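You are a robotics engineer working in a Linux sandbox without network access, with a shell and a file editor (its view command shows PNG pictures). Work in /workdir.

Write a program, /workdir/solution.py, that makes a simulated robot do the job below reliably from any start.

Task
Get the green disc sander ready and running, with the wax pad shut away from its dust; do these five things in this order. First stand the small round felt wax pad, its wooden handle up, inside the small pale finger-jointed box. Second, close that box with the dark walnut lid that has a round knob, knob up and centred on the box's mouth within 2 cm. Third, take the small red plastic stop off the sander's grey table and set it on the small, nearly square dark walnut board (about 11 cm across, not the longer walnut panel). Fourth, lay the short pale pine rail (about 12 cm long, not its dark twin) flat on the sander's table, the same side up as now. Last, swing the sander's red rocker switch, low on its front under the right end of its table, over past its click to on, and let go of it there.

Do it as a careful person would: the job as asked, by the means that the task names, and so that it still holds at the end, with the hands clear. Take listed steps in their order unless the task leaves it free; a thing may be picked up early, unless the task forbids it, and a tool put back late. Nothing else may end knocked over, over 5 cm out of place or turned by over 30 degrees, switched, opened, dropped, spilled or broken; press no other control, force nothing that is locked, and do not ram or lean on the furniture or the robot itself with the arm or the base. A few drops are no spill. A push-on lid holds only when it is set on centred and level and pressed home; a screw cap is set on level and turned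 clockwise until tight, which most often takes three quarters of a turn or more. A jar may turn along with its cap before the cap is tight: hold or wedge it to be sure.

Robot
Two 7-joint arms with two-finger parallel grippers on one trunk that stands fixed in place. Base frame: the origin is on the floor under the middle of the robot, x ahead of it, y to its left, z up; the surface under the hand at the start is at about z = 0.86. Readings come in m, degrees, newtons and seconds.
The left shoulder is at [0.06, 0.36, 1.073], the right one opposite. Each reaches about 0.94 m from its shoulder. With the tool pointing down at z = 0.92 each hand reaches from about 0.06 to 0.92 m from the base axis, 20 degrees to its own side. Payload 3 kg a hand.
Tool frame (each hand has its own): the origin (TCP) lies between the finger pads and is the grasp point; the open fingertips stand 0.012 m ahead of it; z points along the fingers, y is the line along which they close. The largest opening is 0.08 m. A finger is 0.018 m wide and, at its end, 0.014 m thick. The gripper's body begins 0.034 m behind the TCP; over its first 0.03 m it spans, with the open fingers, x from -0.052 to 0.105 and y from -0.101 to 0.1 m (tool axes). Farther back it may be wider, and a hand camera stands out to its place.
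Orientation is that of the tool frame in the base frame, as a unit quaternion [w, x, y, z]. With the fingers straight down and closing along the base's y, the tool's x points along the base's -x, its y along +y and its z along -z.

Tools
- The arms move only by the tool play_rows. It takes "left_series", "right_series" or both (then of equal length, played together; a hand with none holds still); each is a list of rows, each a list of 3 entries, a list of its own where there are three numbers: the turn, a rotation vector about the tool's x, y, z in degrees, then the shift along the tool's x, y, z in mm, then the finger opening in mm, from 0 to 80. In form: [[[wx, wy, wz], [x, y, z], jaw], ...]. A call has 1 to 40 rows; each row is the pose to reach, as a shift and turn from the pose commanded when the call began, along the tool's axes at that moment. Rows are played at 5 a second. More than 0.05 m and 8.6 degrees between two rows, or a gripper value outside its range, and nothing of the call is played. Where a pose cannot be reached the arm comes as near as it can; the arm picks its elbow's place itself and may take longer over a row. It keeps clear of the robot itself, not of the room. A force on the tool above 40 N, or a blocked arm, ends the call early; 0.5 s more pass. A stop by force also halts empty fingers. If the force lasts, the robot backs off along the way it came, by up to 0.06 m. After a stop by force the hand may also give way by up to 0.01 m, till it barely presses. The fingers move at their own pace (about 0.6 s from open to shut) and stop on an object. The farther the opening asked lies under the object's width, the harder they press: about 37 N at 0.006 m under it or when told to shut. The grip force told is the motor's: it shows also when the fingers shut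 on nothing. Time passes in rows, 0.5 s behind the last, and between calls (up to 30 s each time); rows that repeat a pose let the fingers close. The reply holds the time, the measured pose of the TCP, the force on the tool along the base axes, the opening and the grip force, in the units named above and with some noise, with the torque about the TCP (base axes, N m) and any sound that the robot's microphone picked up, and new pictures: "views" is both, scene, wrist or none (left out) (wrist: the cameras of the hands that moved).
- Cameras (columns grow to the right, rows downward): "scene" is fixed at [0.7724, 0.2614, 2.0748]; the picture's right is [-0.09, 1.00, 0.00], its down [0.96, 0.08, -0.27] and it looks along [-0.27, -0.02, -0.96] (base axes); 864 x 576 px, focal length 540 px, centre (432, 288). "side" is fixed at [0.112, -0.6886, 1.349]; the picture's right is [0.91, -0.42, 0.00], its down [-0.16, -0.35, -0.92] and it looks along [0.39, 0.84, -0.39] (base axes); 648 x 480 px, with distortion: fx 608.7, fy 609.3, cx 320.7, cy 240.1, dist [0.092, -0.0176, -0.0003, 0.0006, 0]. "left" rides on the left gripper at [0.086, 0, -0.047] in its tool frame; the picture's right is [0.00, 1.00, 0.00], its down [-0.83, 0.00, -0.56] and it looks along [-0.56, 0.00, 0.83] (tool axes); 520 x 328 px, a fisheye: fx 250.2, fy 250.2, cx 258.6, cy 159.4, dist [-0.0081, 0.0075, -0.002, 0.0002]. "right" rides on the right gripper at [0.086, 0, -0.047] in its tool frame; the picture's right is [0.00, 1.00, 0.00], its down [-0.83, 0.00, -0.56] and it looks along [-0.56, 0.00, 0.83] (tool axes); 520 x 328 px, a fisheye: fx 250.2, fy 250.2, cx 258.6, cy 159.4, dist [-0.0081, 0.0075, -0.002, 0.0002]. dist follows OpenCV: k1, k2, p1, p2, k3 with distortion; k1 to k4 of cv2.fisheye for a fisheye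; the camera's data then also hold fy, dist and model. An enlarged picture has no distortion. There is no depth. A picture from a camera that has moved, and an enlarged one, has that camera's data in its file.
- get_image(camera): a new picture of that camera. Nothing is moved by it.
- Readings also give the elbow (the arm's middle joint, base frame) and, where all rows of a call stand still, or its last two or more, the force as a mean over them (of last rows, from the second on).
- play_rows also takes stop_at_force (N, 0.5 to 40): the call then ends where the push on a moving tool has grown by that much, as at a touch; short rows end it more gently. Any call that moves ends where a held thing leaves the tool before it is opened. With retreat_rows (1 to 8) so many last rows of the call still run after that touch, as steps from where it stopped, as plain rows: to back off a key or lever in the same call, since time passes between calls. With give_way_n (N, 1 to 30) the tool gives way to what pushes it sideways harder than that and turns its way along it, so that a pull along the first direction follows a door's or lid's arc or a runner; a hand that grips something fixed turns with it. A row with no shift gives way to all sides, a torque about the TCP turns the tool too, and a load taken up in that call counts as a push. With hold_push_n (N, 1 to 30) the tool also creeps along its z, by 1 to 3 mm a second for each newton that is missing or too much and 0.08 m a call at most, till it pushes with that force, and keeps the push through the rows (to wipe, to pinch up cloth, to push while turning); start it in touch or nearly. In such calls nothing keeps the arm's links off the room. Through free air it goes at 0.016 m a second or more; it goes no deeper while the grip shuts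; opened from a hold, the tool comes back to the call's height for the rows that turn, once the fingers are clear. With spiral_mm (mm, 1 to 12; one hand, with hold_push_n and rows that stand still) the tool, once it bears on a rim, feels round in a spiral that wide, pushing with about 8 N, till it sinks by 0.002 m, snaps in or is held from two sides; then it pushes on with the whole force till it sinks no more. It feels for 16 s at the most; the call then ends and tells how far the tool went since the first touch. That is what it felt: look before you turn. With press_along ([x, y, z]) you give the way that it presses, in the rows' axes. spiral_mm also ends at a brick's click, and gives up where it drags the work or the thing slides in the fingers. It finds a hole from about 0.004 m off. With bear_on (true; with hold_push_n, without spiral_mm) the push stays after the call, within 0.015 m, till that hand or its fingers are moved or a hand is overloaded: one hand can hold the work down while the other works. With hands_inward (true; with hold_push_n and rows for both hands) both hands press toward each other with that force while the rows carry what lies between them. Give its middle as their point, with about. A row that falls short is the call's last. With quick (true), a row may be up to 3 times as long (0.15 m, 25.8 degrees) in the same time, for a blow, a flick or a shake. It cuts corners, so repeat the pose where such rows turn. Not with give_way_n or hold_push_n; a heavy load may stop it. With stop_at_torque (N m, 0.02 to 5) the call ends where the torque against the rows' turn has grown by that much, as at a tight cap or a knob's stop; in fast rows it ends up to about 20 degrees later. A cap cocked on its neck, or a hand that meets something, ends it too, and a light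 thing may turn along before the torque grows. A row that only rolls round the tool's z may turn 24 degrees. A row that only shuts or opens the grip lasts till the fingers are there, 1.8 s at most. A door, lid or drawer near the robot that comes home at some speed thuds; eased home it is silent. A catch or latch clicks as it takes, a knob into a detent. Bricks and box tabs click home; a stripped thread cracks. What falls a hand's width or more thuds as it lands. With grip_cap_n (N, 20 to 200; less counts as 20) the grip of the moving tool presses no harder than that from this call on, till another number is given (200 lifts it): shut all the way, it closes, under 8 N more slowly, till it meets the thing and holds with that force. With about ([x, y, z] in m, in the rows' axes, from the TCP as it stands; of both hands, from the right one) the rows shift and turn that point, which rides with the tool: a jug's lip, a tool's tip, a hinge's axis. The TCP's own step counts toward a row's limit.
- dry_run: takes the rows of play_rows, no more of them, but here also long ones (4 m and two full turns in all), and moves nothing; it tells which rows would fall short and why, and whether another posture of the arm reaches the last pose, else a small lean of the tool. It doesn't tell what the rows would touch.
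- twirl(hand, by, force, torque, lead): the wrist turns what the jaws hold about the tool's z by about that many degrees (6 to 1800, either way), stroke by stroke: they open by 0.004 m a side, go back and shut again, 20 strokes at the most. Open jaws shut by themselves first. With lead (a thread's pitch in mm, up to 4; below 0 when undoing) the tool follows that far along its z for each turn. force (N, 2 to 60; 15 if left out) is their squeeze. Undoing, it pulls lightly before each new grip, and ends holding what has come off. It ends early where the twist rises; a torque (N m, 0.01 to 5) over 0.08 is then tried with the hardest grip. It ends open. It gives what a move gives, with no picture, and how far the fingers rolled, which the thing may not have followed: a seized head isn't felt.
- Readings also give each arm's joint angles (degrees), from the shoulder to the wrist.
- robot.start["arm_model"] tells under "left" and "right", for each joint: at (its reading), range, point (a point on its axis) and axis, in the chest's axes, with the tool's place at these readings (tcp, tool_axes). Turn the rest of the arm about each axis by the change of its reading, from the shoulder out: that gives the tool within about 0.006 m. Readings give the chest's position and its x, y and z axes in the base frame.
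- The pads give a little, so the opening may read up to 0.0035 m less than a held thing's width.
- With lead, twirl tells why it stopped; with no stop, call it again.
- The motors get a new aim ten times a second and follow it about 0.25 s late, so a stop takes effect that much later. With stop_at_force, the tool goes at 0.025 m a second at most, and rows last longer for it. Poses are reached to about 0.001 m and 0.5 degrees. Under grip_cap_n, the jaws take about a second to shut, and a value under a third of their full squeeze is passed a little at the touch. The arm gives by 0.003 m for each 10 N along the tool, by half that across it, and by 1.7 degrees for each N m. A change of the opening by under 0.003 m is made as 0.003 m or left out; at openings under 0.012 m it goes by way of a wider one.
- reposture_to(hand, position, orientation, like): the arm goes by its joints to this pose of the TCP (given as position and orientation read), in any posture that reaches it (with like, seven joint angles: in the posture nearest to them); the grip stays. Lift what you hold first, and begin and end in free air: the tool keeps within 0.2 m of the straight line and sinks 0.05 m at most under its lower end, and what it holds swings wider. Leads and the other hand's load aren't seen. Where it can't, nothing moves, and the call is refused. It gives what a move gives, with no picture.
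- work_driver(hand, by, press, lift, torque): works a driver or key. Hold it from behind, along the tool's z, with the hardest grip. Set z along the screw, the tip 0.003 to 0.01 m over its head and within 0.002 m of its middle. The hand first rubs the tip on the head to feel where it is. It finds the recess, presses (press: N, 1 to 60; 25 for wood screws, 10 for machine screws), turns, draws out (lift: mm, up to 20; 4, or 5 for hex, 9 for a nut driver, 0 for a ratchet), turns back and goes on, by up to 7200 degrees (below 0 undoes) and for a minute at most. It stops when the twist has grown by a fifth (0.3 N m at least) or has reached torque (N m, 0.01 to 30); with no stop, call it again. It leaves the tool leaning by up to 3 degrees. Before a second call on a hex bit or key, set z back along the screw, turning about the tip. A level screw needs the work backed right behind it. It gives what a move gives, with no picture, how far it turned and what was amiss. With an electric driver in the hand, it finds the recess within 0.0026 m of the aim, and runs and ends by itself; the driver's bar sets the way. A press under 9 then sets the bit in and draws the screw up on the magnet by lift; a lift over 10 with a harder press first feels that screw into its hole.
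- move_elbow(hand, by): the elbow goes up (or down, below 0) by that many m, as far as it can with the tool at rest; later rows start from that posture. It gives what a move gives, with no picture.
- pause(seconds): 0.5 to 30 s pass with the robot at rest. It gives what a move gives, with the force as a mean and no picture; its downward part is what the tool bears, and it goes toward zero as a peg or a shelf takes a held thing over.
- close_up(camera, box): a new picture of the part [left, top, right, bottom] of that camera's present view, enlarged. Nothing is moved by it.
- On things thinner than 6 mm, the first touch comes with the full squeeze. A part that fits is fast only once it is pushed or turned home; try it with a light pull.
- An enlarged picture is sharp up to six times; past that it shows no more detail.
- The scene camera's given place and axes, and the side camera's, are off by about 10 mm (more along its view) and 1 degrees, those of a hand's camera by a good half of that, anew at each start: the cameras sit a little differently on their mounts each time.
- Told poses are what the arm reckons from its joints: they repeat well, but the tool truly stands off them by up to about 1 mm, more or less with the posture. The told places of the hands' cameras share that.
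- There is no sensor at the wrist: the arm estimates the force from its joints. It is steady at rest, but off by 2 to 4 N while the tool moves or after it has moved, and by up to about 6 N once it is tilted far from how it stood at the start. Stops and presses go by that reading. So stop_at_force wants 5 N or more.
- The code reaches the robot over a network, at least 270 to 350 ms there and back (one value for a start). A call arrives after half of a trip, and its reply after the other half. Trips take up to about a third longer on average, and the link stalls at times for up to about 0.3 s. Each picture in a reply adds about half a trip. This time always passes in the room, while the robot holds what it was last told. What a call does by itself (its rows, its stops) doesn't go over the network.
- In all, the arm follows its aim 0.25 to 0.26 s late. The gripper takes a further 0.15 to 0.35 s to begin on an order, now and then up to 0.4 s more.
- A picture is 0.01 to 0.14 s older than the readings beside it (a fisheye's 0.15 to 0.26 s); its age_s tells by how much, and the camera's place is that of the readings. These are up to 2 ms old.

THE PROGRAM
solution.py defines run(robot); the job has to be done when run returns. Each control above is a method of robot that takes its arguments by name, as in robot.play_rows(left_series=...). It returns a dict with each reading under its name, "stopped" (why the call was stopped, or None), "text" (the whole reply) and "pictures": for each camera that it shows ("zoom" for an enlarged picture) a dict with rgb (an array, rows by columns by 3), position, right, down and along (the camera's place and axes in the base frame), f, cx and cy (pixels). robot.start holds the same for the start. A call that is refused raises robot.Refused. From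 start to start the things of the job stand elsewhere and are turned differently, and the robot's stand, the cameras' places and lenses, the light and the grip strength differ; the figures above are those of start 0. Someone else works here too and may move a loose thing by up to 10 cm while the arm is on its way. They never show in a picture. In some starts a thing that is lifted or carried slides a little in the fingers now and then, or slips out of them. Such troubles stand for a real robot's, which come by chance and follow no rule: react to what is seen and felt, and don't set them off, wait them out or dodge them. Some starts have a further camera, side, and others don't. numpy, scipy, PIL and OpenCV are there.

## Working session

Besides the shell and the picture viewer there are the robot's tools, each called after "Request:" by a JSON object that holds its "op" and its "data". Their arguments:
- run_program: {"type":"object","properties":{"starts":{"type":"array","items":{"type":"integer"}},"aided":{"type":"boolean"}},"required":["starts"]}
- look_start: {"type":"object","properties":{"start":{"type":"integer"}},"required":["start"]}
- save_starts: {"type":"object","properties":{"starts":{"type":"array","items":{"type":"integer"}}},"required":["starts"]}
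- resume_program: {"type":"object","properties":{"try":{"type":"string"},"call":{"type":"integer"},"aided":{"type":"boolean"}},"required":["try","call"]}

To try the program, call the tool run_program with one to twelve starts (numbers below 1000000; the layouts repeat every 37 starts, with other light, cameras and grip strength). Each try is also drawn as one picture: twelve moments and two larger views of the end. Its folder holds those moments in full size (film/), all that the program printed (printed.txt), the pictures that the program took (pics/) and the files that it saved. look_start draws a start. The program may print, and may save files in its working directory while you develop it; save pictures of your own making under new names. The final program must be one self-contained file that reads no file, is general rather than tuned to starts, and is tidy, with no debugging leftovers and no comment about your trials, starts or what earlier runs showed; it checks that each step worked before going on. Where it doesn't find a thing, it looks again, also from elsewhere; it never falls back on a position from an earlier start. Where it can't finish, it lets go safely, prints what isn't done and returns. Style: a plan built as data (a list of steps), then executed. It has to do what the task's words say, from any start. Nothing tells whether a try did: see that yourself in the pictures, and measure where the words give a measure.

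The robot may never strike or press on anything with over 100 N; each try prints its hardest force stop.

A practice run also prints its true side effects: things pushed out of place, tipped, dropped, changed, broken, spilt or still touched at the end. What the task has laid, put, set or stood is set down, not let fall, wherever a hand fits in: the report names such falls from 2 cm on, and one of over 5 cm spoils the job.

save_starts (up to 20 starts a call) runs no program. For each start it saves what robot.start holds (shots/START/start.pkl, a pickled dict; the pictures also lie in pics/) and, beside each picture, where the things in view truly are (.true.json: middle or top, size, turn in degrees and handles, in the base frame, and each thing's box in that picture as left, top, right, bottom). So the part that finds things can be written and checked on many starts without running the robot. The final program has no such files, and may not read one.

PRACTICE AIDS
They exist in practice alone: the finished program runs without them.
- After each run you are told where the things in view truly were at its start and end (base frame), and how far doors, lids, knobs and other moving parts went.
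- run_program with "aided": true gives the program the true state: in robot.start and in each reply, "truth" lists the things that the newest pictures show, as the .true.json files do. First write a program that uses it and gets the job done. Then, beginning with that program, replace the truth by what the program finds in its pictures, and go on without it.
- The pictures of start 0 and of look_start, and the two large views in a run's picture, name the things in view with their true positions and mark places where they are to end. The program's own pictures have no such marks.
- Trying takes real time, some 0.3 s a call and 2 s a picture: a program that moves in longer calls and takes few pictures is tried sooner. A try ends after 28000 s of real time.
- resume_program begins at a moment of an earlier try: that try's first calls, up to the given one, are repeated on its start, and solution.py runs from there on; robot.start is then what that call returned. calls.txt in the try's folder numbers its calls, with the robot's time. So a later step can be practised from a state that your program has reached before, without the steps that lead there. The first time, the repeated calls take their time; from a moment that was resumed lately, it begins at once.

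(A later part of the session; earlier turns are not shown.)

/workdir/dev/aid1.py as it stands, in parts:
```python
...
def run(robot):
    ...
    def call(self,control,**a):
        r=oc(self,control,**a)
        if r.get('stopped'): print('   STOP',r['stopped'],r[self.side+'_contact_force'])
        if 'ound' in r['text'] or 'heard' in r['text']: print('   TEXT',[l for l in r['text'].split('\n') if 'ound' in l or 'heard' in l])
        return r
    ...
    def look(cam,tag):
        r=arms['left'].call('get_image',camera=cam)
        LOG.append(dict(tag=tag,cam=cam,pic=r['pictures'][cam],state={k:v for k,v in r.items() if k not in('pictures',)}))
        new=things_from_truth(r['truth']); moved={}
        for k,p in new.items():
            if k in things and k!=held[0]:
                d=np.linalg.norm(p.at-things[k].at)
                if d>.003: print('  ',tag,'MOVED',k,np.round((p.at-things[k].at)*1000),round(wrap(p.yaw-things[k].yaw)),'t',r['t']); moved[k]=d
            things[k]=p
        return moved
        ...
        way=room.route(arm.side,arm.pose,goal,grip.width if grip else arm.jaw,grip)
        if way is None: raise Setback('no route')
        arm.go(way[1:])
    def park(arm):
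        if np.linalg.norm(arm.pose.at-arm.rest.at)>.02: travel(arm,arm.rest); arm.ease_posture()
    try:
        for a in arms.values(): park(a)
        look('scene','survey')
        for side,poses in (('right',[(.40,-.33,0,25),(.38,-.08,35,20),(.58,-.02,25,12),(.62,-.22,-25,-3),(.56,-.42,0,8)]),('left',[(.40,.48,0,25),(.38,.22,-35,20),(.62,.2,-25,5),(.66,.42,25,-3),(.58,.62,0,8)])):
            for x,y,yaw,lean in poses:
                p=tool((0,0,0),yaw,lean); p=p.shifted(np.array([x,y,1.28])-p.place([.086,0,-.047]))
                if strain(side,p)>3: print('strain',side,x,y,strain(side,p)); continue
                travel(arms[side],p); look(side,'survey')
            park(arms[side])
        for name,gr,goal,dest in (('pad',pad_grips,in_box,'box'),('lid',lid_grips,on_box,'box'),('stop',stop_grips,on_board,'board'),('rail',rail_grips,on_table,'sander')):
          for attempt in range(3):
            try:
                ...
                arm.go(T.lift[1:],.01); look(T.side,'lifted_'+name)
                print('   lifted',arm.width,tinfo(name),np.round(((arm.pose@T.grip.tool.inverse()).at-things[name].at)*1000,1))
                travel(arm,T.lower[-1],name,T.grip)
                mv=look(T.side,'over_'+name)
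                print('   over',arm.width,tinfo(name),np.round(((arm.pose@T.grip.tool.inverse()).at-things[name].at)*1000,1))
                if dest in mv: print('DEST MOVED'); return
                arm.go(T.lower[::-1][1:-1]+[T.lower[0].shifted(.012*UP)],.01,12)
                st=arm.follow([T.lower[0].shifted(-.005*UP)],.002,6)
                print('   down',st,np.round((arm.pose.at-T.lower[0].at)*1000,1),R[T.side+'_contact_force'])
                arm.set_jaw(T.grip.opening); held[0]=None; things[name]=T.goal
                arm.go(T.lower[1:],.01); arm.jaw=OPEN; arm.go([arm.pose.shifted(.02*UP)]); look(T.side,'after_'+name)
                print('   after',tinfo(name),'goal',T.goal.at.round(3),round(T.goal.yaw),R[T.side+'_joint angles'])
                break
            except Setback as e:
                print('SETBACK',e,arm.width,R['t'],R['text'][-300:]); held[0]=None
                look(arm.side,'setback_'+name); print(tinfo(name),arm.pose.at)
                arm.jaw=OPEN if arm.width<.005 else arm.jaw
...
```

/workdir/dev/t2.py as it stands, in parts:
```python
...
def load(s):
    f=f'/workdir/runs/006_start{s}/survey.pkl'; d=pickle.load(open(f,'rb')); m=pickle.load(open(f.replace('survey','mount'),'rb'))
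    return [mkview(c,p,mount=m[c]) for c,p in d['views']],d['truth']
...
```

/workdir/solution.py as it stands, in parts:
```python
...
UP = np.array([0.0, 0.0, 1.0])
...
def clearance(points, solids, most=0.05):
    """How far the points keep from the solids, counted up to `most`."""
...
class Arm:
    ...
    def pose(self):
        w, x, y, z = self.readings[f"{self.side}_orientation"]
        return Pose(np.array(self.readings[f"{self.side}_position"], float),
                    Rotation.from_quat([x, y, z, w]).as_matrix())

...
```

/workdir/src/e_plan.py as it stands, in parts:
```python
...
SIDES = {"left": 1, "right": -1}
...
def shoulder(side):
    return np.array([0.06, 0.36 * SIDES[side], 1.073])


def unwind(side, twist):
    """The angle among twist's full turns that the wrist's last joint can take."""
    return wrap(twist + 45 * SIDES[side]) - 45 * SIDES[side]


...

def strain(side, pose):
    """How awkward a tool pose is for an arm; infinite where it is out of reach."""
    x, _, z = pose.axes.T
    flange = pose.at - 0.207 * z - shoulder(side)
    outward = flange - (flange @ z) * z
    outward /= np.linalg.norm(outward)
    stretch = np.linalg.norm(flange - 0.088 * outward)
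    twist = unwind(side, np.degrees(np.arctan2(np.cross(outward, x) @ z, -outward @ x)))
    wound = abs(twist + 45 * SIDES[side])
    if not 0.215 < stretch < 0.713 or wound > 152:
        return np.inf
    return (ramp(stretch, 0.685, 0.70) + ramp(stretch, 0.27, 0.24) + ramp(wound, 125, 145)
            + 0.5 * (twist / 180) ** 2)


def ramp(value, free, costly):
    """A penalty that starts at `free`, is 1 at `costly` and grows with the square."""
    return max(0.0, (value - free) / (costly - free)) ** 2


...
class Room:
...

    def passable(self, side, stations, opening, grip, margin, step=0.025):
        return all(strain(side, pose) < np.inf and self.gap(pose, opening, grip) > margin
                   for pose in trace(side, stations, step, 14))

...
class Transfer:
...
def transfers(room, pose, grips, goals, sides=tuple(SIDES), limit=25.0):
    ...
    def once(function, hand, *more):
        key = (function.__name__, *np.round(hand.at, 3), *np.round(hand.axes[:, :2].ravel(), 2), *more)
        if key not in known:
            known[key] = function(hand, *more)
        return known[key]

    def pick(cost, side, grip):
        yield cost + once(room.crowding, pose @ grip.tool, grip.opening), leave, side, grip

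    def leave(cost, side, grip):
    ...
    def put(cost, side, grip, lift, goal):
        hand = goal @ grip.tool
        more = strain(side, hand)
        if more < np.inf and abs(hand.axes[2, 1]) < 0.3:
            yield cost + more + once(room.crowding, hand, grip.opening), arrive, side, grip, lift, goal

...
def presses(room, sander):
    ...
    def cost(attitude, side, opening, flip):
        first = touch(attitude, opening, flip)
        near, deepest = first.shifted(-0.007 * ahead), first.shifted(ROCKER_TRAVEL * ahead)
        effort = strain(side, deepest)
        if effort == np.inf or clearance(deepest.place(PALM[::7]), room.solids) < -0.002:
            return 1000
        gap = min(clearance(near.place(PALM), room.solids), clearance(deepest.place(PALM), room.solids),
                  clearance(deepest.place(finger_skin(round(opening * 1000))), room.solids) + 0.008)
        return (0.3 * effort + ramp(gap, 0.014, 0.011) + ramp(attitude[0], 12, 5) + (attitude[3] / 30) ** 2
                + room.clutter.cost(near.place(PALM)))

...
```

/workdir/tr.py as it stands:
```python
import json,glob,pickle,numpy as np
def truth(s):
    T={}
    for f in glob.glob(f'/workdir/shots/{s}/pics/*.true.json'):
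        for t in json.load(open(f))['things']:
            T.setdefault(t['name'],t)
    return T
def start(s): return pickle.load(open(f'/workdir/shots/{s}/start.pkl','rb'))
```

Request:
{"op": "run_program", "data": {"starts": [0,4], "aided": true}}

```text
start 0: the program crashed; ended at 151 s after 76 calls; force stops 0; side effects: red stop is still touched; picture: runs/008_start0/film.png
truly, at the start (base frame, m): felt wax pad middle [0.477, 0.321, 0.885], turned -28.0 degrees; finger-jointed box top [0.7, 0.06, 0.865], turned -90.0 degrees; walnut box lid middle [0.291, -0.089, 0.877], turned -90.0 degrees; box mouth top [0.7, 0.06, 0.916], turned -90.0 degrees; red rail stop middle [0.765, 0.32, 0.985], turned -103.0 degrees; walnut blank middle [0.845, 0.576, 0.868], turned -50.0 degrees; pegged pine rail middle [0.525, 0.45, 0.871], turned 175.0 degrees; sander table top [0.746, 0.29, 0.97], turned -90.0 degrees; sander switch middle [0.793, 0.169, 0.908], turned to -11.0 degrees (shut -11.0, open 11.0); carver power button middle [0.555, -0.078, 0.911], slid to -0.0 (shut 0.0, open 0.002); head down button middle [0.532, -0.122, 0.911], slid to -0.0 (shut 0.0, open 0.002); head up button middle [0.575, -0.122, 0.911], slid to -0.0 (shut 0.0, open 0.002); carriage back button middle [0.532, -0.163, 0.911], slid to -0.0 (shut 0.0, open 0.002); carriage forward button middle [0.575, -0.163, 0.911], slid to -0.0 (shut 0.0, open 0.002); gantry return button middle [0.532, -0.204, 0.911], slid to -0.0 (shut 0.0, open 0.002); gantry away button middle [0.575, -0.204, 0.911], slid to -0.0 (shut 0.0, open 0.002)
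truly, at the end (base frame, m): felt wax pad middle [0.7, 0.06, 0.89], turned -60.0 degrees; walnut box lid middle [0.7, 0.06, 0.933], turned -90.0 degrees; box mouth top [0.7, 0.06, 0.916], turned -90.0 degrees; red rail stop middle [0.845, 0.575, 0.92], turned -20.0 degrees; walnut blank middle [0.845, 0.576, 0.868], turned -50.0 degrees; pegged pine rail middle [0.525, 0.45, 0.871], turned 175.0 degrees; sander table top [0.746, 0.29, 0.97], turned -90.0 degrees; sander switch middle [0.793, 0.169, 0.908], turned to -11.0 degrees (shut -11.0, open 11.0); wood chip middle [0.96, 0.53, 0.861], turned 111.0 degrees; pine blank middle [0.8, 0.72, 0.868], turned 4.0 degrees; oil brush middle [0.678, 0.65, 0.868], turned 85.0 degrees; router switch middle [0.941, 0.75, 0.96], turned to -11.0 degrees (shut -11.0, open 11.0); wood chip middle [1.05, 0.565, 0.861], turned -90.0 degrees; oil dish middle [0.56, 0.58, 0.875], turned -82.0 degrees; sanding block middle [0.575, 0.685, 0.875], turned -19.0 degrees; sanding disc middle [0.804, 0.29, 0.985], turned to 0.0 degrees (shut 0.0, open 360.0)
truly, parts that move: sander switch turns from -11 (shut) to 11 (open) degrees: -11 at the start, -11 to -11 on the way, -11 at the end; carver power button slides from 0 (shut) to 2 (open) mm: -0 at the start, -0 to -0 on the way, -0 at the end; head down button slides from 0 (shut) to 2 (open) mm: -0 at the start, -0 to -0 on the way, -0 at the end; head up button slides from 0 (shut) to 2 (open) mm: -0 at the start, -0 to -0 on the way, -0 at the end; carriage back button slides from 0 (shut) to 2 (open) mm: -0 at the start, -0 to -0 on the way, -0 at the end; carriage forward button slides from 0 (shut) to 2 (open) mm: -0 at the start, -0 to -0 on the way, -0 at the end; gantry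 return button slides from 0 (shut) to 2 (open) mm: -0 at the start, -0 to -0 on the way, -0 at the end; gantry away button slides from 0 (shut) to 2 (open) mm: -0 at the start, -0 to -0 on the way, -0 at the end
e now lies on the row's line, as far along as the tool got [-0.2 -0.1 -0.5] [-2.1, -0.8, 2.8]
   after [{'centre': [0.7, 0.06, 0.933], 'size': [0.15, 0.1, 0.034], 'yaw': -90.0, 'tilt': 0, 'foot_top_z': [0.916, 0.95]}] goal [0.7   0.06  0.916] -90 [23.4, 47.3, 17.2, 58.4, -12.9, 76.0, 38.3]
stop left 5.5 [-193.   40.    0.] [-110.   40.    0.] t 124.9 reach True
   grip 0.0316 37.3 want 0.032 [-0.5, -2.3, 0.6]
   lifted 0.0316 [{'centre': [0.764, 0.32, 1.03], 'size': [0.032, 0.028, 0.03], 'yaw': -103.0, 'tilt': 1, 'foot_top_z': [1.015, 1.046]}] [0.7 0.1 0.4]
   over 0.0316 [{'centre': [0.844, 0.576, 0.955], 'size': [0.032, 0.028, 0.03], 'yaw': -20.0, 'tilt': 0, 'foot_top_z': [0.94, 0.971]}] [ 0.3  0.5 -0.5]
   STOP stopped in row 5 (left hand): the arm was blocked; the commanded pose is now the measured one [-1.0, 1.6, 1.2]
SETBACK the left arm was stopped: stopped in row 5 (left hand): the arm was blocked; the commanded pose is now the measured one 0.0316 150.4 n about the tool's z of: [120.0, -250.0]
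the left forearm leant on something, up to 19 N
chest position: [-0.0001, 0.0, 1.073]
chest axes: [[1.0, 0.0, 0.0], [0.0, 1.0, 0.0], [0.0, 0.0, 1.0]]
stops so far: 1
stopped in row 5 (left hand): the arm was blocked; the commanded pose is now the measured one
Traceback (most recent call last):
  File "solution.py", line 820, in run
    arm.go(T.lower[::-1][1:-1]+[T.lower[0].shifted(.012*UP)],.01,12)
    ~~~~~~^^^^^^^^^^^^^^^^^^^^^^^^^^^^^^^^^^^^^^^^^^^^^^^^^^^^^^^^^^
  File "solution.py", line 723, in go
    raise Setback(f"the {self.side} arm was stopped: {stopped}")
<run_path>.Setback: the left arm was stopped: stopped in row 5 (left hand): the arm was blocked; the commanded pose is now the measured one

During handling of the above exception, another exception occurred:

Traceback (most recent call last):
  File "solution.py", line 829, in run
    look(arm.side,'setback_'+name); print(tinfo(name),arm.pose.at)
    ~~~~^^^^^^^^^^^^^^^^^^^^^^^^^^
  File "solution.py", line 775, in look
    if d>.003: print('  ',tag,'MOVED',k,np.round((p.at-things[k].at)*1000),round(wrap(p.yaw-things[k].yaw)),'t',r['t']); moved[k]=d
                                                                                                                ~^^^^^
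KeyError: 't'

start 4: the program crashed; ended at 127 s after 62 calls; force stops 0; side effects: none; picture: runs/008_start4/film.png
truly, at the start (base frame, m): felt wax pad middle [0.449, -0.142, 0.885], turned -3.0 degrees; finger-jointed box top [0.75, -0.24, 0.865], turned -90.0 degrees; walnut box lid middle [0.358, -0.316, 0.877], turned -90.0 degrees; box mouth top [0.75, -0.24, 0.916], turned -90.0 degrees; red rail stop middle [0.779, 0.073, 0.985], turned -177.0 degrees; walnut blank middle [0.928, 0.215, 0.868], turned 2.0 degrees; pegged pine rail middle [0.706, 0.175, 0.871], turned -157.0 degrees; sander table top [0.796, -0.01, 0.97], turned -90.0 degrees; sander switch middle [0.843, -0.131, 0.908], turned to -11.0 degrees (shut -11.0, open 11.0); carver power button middle [0.605, -0.378, 0.911], slid to -0.0 (shut 0.0, open 0.002); head down button middle [0.582, -0.422, 0.911], slid to -0.0 (shut 0.0, open 0.002); head up button middle [0.625, -0.422, 0.911], slid to -0.0 (shut 0.0, open 0.002); carriage back button middle [0.582, -0.463, 0.911], slid to -0.0 (shut 0.0, open 0.002); carriage forward button middle [0.625, -0.463, 0.911], slid to -0.0 (shut 0.0, open 0.002); finger-jointed box middle [0.75, -0.24, 0.89], turned -90.0 degrees; gantry return button middle [0.582, -0.504, 0.911], slid to -0.0 (shut 0.0, open 0.002)
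truly, at the end (base frame, m): felt wax pad middle [0.75, -0.241, 0.89], turned -30.0 degrees; walnut box lid middle [0.75, -0.241, 0.933], turned -89.0 degrees; box mouth top [0.75, -0.24, 0.916], turned -90.0 degrees; red rail stop middle [0.814, 0.022, 0.985], turned -179.0 degrees; walnut blank middle [0.928, 0.215, 0.868], turned 2.0 degrees; pegged pine rail middle [0.706, 0.175, 0.871], turned -157.0 degrees; sander table top [0.796, -0.01, 0.97], turned -90.0 degrees; sander switch middle [0.843, -0.131, 0.908], turned to -11.0 degrees (shut -11.0, open 11.0); sanding disc middle [0.854, -0.01, 0.985], turned to 0.0 degrees (shut 0.0, open 360.0); pegged walnut rail middle [0.652, 0.065, 0.871], turned 7.0 degrees; wax tin lid middle [0.62, -0.09, 0.883], turned -80.0 degrees; wax tin middle [0.62, -0.09, 0.872], turned -80.0 degrees; oil dish middle [0.61, 0.28, 0.875], turned -82.0 degrees; wood chip middle [1.01, 0.23, 0.861], turned 111.0 degrees; oil brush middle [0.728, 0.35, 0.868], turned 85.0 degrees; finger-jointed box middle [0.75, -0.24, 0.89], turned -90.0 degrees
truly, parts that move: sander switch turns from -11 (shut) to 11 (open) degrees: -11 at the start, -11 to -11 on the way, -11 at the end; carver power button slides from 0 (shut) to 2 (open) mm: -0 at the start, -0 to -0 on the way, -0 at the end; head down button slides from 0 (shut) to 2 (open) mm: -0 at the start, -0 to -0 on the way, -0 at the end; head up button slides from 0 (shut) to 2 (open) mm: -0 at the start, -0 to -0 on the way, -0 at the end; carriage back button slides from 0 (shut) to 2 (open) mm: -0 at the start, -0 to -0 on the way, -0 at the end; carriage forward button slides from 0 (shut) to 2 (open) mm: -0 at the start, -0 to -0 on the way, -0 at the end; gantry return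 button slides from 0 (shut) to 2 (open) mm: -0 at the start, -0 to -0 on the way, -0 at the end; gantry away button slides from 0 (shut) to 2 (open) mm: -0 at the start, -0 to -0 on the way, -0 at the end
 [{'centre': [0.75, -0.239, 0.965], 'size': [0.046, 0.046, 0.05], 'yaw': -30.0, 'tilt': 1, 'foot_top_z': [0.94, 0.991]}] [0.6 0.6 1.1]
   STOP stopped in row 10 (right hand): the force on the tool changed by as much as was asked; the commanded pose now lies on the row's line, as far along as the tool got [0.4, -0.7, -1.5]
   down stopped in row 10 (right hand): the force on the tool changed by as much as was asked; the commanded pose now lies on the row's line, as far along as the tool got [0.3 0.2 0.8] [0.4, -0.7, -1.5]
   after [{'centre': [0.75, -0.241, 0.89], 'size': [0.046, 0.046, 0.05], 'yaw': -30.0, 'tilt': 0, 'foot_top_z': [0.865, 0.915]}] goal [ 0.75  -0.24   0.865] -30 [0.9, 31.0, 11.4, 86.0, -6.5, 63.6, 10.5]
lid right 0.5 [ 0. 10.  0.] [ 0. 10.  0.] t 78.5 reach True
   grip 0.0174 42.6 want 0.018 [0.0, -1.8, -1.4]
   lifted 0.0174 [{'centre': [0.357, -0.316, 0.957], 'size': [0.15, 0.1, 0.034], 'yaw': -90.0, 'tilt': 0, 'foot_top_z': [0.94, 0.975]}] [0.9 0.2 0. ]
   over 0.0174 [{'centre': [0.75, -0.241, 0.979], 'size': [0.15, 0.1, 0.034], 'yaw': -90.0, 'tilt': 0, 'foot_top_z': [0.961, 0.996]}] [-0.   0.7  0.7]
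   STOP stopped in row 10 (right hand): the force on the tool changed by as much as was asked; the commanded pose now lies on the row's line, as far along as the tool got [-1.5, 0.0, -2.0]
   down stopped in row 10 (right hand): the force on the tool changed by as much as was asked; the commanded pose now lies on the row's line, as far along as the tool got [0.7 0.3 0.1] [-1.5, 0.0, -2.0]
   after [{'centre': [0.75, -0.241, 0.933], 'size': [0.15, 0.1, 0.034], 'yaw': -89.0, 'tilt': 0, 'foot_top_z': [0.916, 0.95]}] goal [ 0.75  -0.24   0.916] -90 [2.9, 38.0, 9.4, 71.1, -3.9, 81.0, 12.0]
stop left 3.0 [-177.   30.    0.] [-178.   30.    0.] t 118.2 reach True
Traceback (most recent call last):
  File "solution.py", line 807, in run
    if name not in look(T.side,'hover_'+name): break
                   ~~~~^^^^^^^^^^^^^^^^^^^^^^
  File "solution.py", line 775, in look
    if d>.003: print('  ',tag,'MOVED',k,np.round((p.at-things[k].at)*1000),round(wrap(p.yaw-things[k].yaw)),'t',r['t']); moved[k]=d
                                                                                                                ~^^^^^
KeyError: 't'
```

View /workdir/runs/008_start0/film.png

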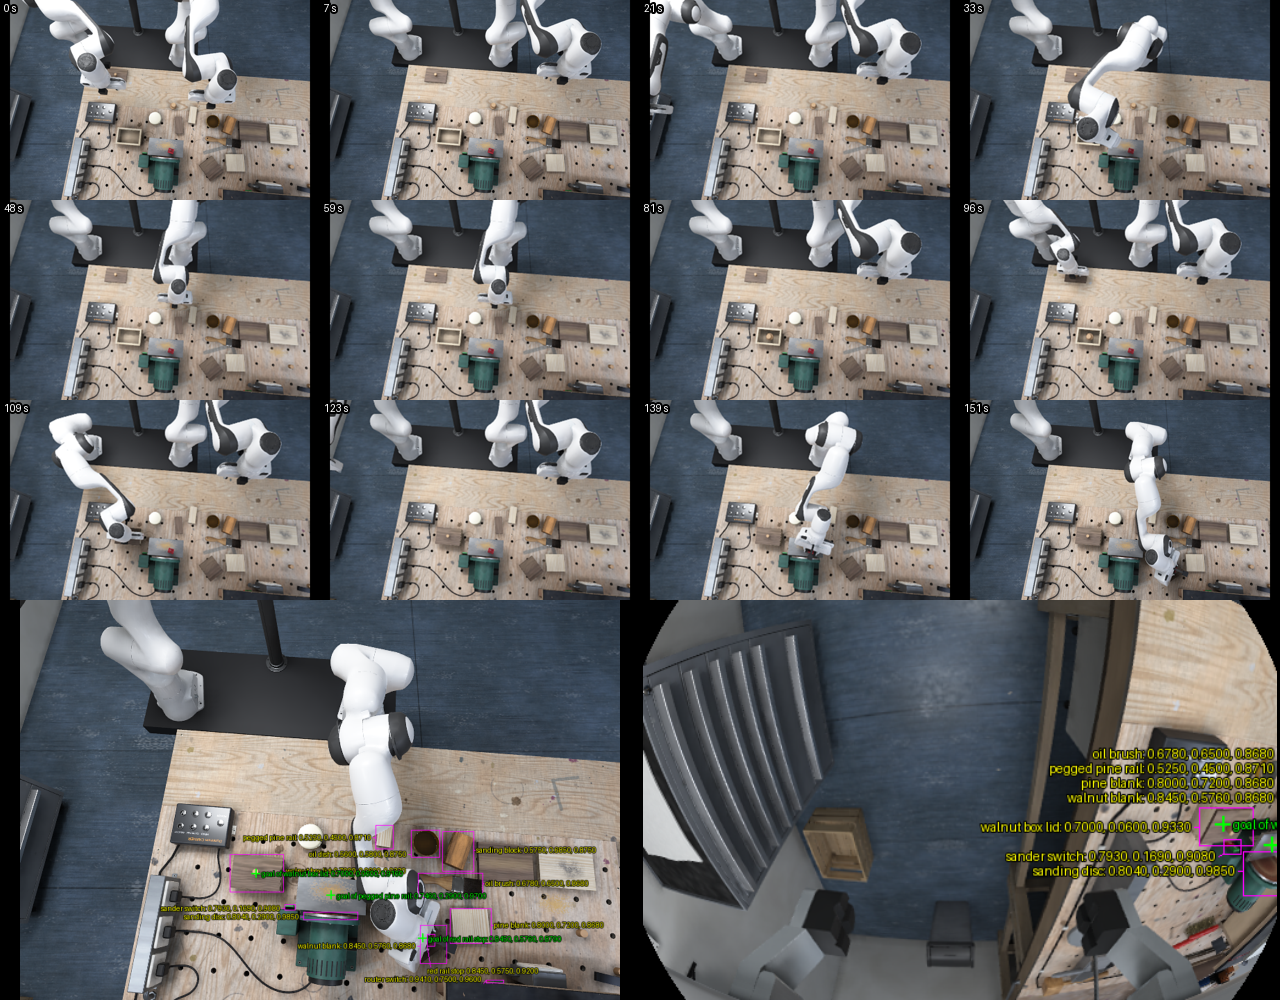

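```bash
cd /workdir; cut -c1-260 runs/008_start0/printed.txt | head -40; python3 -c "
import pickle,numpy as np
L=pickle.load(open('runs/008_start0/log.pkl','rb'))
print(L[-1]['state']['text']); print(L[-1]['state'].keys()); print(L[-2]['state']['left_joint angles'])
from tr import *
import json; print(json.dumps(start(0)['arm_model']['left']))
"; tail -3 runs/008_start0/calls.txt | cut -c1-300
```

```text
strain right 0.58 -0.02 inf
pad left 0.0 [-0.  0.  0.] [-32.   0.   0.] t 43.3 reach True
   grip 0.027 36.8 want 0.028 [-0.9, -1.8, 0.5]
   lifted 0.027 [{'centre': [0.477, 0.321, 0.964], 'size': [0.046, 0.046, 0.05], 'yaw': -28.0, 'tilt': 0, 'foot_top_z': [0.939, 0.989]}] [-0.1  0.4  0.6]
   over 0.027 [{'centre': [0.701, 0.061, 0.966], 'size': [0.046, 0.046, 0.05], 'yaw': -60.0, 'tilt': 0, 'foot_top_z': [0.941, 0.992]}] [-0.3 -0.4  0.2]
   STOP stopped in row 10 (left hand): the force on the tool changed by as much as was asked; the commanded pose now lies on the row's line, as far along as the tool got [-1.1, -0.9, 0.3]
   down stopped in row 10 (left hand): the force on the tool changed by as much as was asked; the commanded pose now lies on the row's line, as far along as the tool got [ 0.3 -0.4  0.2] [-1.1, -0.9, 0.3]
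   after [{'centre': [0.7, 0.06, 0.89], 'size': [0.046, 0.046, 0.05], 'yaw': -60.0, 'tilt': 0, 'foot_top_z': [0.865, 0.915]}] goal [0.7   0.06  0.865] -60 [1.7, 35.6, 30.7, 83.3, -19.2, 66.4, 3.3]
lid right 0.1 [0. 0. 0.] [0. 0. 0.] t 84.4 reach True
   grip 0.0175 37.0 want 0.018 [-2.5, -0.1, 1.2]
   lifted 0.0175 [{'centre': [0.292, -0.089, 0.958], 'size': [0.15, 0.1, 0.034], 'yaw': -91.0, 'tilt': 0, 'foot_top_z': [0.94, 0.975]}] [-0.7 -0.3  0.2]
   over 0.0175 [{'centre': [0.7, 0.061, 0.979], 'size': [0.15, 0.1, 0.034], 'yaw': -90.0, 'tilt': 0, 'foot_top_z': [0.961, 0.996]}] [-0.5  0.6 -0.4]
   STOP stopped in row 10 (right hand): the force on the tool changed by as much as was asked; the commanded pose now lies on the row's line, as far along as the tool got [-2.1, -0.8, 2.8]
   down stopped in row 10 (right hand): the force on the tool changed by as much as was asked; the commanded pose now lies on the row's line, as far along as the tool got [-0.2 -0.1 -0.5] [-2.1, -0.8, 2.8]
   after [{'centre': [0.7, 0.06, 0.933], 'size': [0.15, 0.1, 0.034], 'yaw': -90.0, 'tilt': 0, 'foot_top_z': [0.916, 0.95]}] goal [0.7   0.06  0.916] -90 [23.4, 47.3, 17.2, 58.4, -12.9, 76.0, 38.3]
stop left 5.5 [-193.   40.    0.] [-110.   40.    0.] t 124.9 reach True
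   grip 0.0316 37.3 want 0.032 [-0.5, -2.3, 0.6]
   lifted 0.0316 [{'centre': [0.764, 0.32, 1.03], 'size': [0.032, 0.028, 0.03], 'yaw': -103.0, 'tilt': 1, 'foot_top_z': [1.015, 1.046]}] [0.7 0.1 0.4]
   over 0.0316 [{'centre': [0.844, 0.576, 0.955], 'size': [0.032, 0.028, 0.03], 'yaw': -20.0, 'tilt': 0, 'foot_top_z': [0.94, 0.971]}] [ 0.3  0.5 -0.5]
   STOP stopped in row 5 (left hand): the arm was blocked; the commanded pose is now the measured one [-1.0, 1.6, 1.2]
SETBACK the left arm was stopped: stopped in row 5 (left hand): the arm was blocked; the commanded pose is now the measured one 0.0316 150.4 n about the tool's z of: [120.0, -250.0]
the left forearm leant on something, up to 19 N
chest position: [-0.0001, 0.0, 1.073]
chest axes: [[1.0, 0.0, 0.0], [0.0, 1.0, 0.0], [0.0, 0.0, 1.0]]
stops so far: 1
stopped in row 5 (left hand): the arm was blocked; the commanded pose is now the measured one
Traceback (most recent call last):
  File "solution.py", line 820, in run
    arm.go(T.lower[::-1][1:-1]+[T.lower[0].shifted(.012*UP)],.01,12)
    ~~~~~~^^^^^^^^^^^^^^^^^^^^^^^^^^^^^^^^^^^^^^^^^^^^^^^^^^^^^^^^^^
  File "solution.py", line 723, in go
    raise Setback(f"the {self.side} arm was stopped: {stopped}")
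<run_path>.Setback: the left arm was stopped: stopped in row 5 (left hand): the arm was blocked; the commanded pose is now the measured one

During handling of the above exception, another exception occurred:

Traceback (most recent call last):
taken
dict_keys(['stopped', 'text', 'taken', 'truth'])
74 147.8 s get_image
75 150.4 s play_rows
76 150.8 s get_imageTraceback (most recent call last):
  File "<string>", line 4, in <module>
    print(L[-1]['state']['text']); print(L[-1]['state'].keys()); print(L[-2]['state']['left_joint angles'])
                                                                       ~~~~~~~~~~~~~~^^^^^^^^^^^^^^^^^^^^^
KeyError: 'left_joint angles'
```

```bash
cd /workdir; python3 -c "
from tr import *
import json; m=start(0)['arm_model']
for s in ('left','right'):
  print(json.dumps(m[s]))
"; ls runs/008_start0/film | tail -5
```

```text
{"at": [-14.07, -16.34, 0.35, 117.78, 0.14, 78.62, -13.73], "range": [[-164.0, 164.0], [-99.0, 99.0], [-164.0, 164.0], [6.0, 174.0], [-164.0, 164.0], [-33.0, 179.0], [-209.0, 119.0]], "point": [[0.06, 0.36, 0.0], [0.06, 0.36, 0.0], [-0.0262, 0.3384, 0.3032], [0.0507, 0.3571, 0.3264], [0.4322, 0.4503, 0.3311], [0.4322, 0.4503, 0.3311], [0.5176, 0.4712, 0.224]], "axis": [[0.0, 0.0, -1.0], [-0.2431, 0.97, 0.0], [0.2729, 0.0684, -0.9596], [-0.2374, 0.9714, 0.0017], [-0.952, -0.233, 0.1984], [-0.2378, 0.9713, -0.0006], [0.0009, 0.0008, 1.0]], "slides": [false, false, false, false, false, false, false], "tcp": [0.5175, 0.4711, 0.124], "tool_axes": [[-1.0, -0.0005, 0.0009], [-0.0005, 1.0, -0.0008], [-0.0009, -0.0008, -1.0]]}
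{"at": [31.31, -4.35, 6.54, 107.13, 0.49, 77.21, 37.69], "range": [[-164.0, 164.0], [-99.0, 99.0], [-164.0, 164.0], [6.0, 174.0], [-164.0, 164.0], [-33.0, 179.0], [-209.0, 119.0]], "point": [[0.06, -0.36, 0.0], [0.06, -0.36, 0.0], [0.0395, -0.3724, 0.3151], [0.1045, -0.3219, 0.3213], [0.4147, -0.0811, 0.3166], [0.4147, -0.0811, 0.3166], [0.4842, -0.0273, 0.2096]], "axis": [[0.0, 0.0, 1.0], [-0.5197, 0.8543, 0.0], [-0.0648, -0.0394, 0.9971], [-0.6134, 0.7897, -0.0086], [0.7713, 0.5966, -0.2217], [-0.6119, 0.7909, -0.0002], [-0.0002, -0.0004, -1.0]], "slides": [false, false, false, false, false, false, false], "tcp": [0.4842, -0.0273, 0.1096], "tool_axes": [[-1.0, -0.0007, 0.0002], [-0.0007, 1.0, -0.0004], [-0.0002, -0.0004, -1.0]]}
07_96s.png
08_109s.png
09_123s.png
10_139s.png
11_151s.png
```

```bash
cd /workdir; python3 - <<'E'
s=open('src/e_plan.py').read()
old=s[s.index('def strain('):s.index('def ramp(')]
new='''def wrist(side, pose):
    """The wrist's middle, and the direction from there to the tool's axis."""
    z = pose.axes[:, 2]
    knuckle = pose.at - 0.207 * z
    outward = knuckle - shoulder(side)
    outward -= (outward @ z) * z
    outward /= np.linalg.norm(outward)
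    return knuckle - 0.088 * outward, outward


def strain(side, pose):
    """How awkward a tool pose is for an arm; infinite where it is out of reach."""
    x, _, z = pose.axes.T
    middle, outward = wrist(side, pose)
    stretch = np.linalg.norm(middle - shoulder(side))
    twist = unwind(side, np.degrees(np.arctan2(np.cross(outward, x) @ z, -outward @ x)))
    wound = abs(twist + 45 * SIDES[side])
    if not 0.215 < stretch < 0.713 or wound > 152:
        return np.inf
    return (ramp(stretch, 0.685, 0.70) + ramp(stretch, 0.27, 0.24) + ramp(wound, 125, 145)
            + 0.5 * (twist / 180) ** 2)


def forearm(side, pose):
    """The middles of balls of 6 cm radius that stand for the wrist and the forearm."""
    middle, outward = wrist(side, pose)
    z = pose.axes[:, 2]
    back = shoulder(side) - middle
    back /= np.linalg.norm(back)
    bulge = 0.07 * SIDES[side] * np.cross(z, outward)
    return middle + np.array([0.088 * outward + 0.05 * z, 0.088 * outward, 0 * z, bulge,
                              bulge + 0.08 * back, 0.5 * bulge + 0.17 * back + 0.02 * UP])


'''
s=s.replace(old,new)
s=s.replace('''    def passable(self, side, stations, opening, grip, margin, step=0.025):
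        return all(strain(side, pose) < np.inf and''','''    def effort(self, side, pose):
        """How awkward it is for an arm to hold its hand here; infinite where it cannot."""
        cost = strain(side, pose)
        if cost == np.inf:
            return cost
        balls = forearm(side, pose)
        gap = clearance(balls, self.solids, 0.12) - 0.06
        return cost + ramp(gap, 0.045, 0.03) + self.clutter.cost(balls - 0.08 * UP) if gap > 0.008 else np.inf

    def passable(self, side, stations, opening, grip, margin, step=0.025):
        return all(self.effort(side, pose) < np.inf and''')
s=s.replace("more = strain(side, hand)","more = room.effort(side, hand)")
s=s.replace('''        yield cost + once(room.crowding, pose @ grip.tool, grip.opening), leave, side, grip
''','''        hand = pose @ grip.tool
        cost = grip.cost + room.effort(side, hand)
        yield cost + once(room.crowding, hand, grip.opening), leave, side, grip
''')
s=s.replace("effort = strain(side, deepest)","effort = room.effort(side, deepest)")
open('src/e_plan.py','w').write(s)
s=open('dev/aid1.py').read()
s=s.replace("r['t']); moved","R['t']); moved").replace("state={k:v for k,v in r.items() if k not in('pictures',)}","jaw=arms[cam].width if cam in arms else 0,held=held[0],state={k:v for k,v in R.items() if k not in('pictures','arm_model')}")
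s=s.replace("print('   STOP',r['stopped'],r[self.side+'_contact_force'])","print('   STOP',r['stopped'][:70],r[self.side+'_contact_force'])").replace("print('   down',st,","print('   down',")
s=s.replace("(.58,-.02,25,12)","(.55,-.05,25,12)")
open('dev/aid1.py','w').write(s)
E
cat src/[a-y]_*.py dev/aid1.py > solution.py; python3 -c "import solution"
```

```text
(no output)
```

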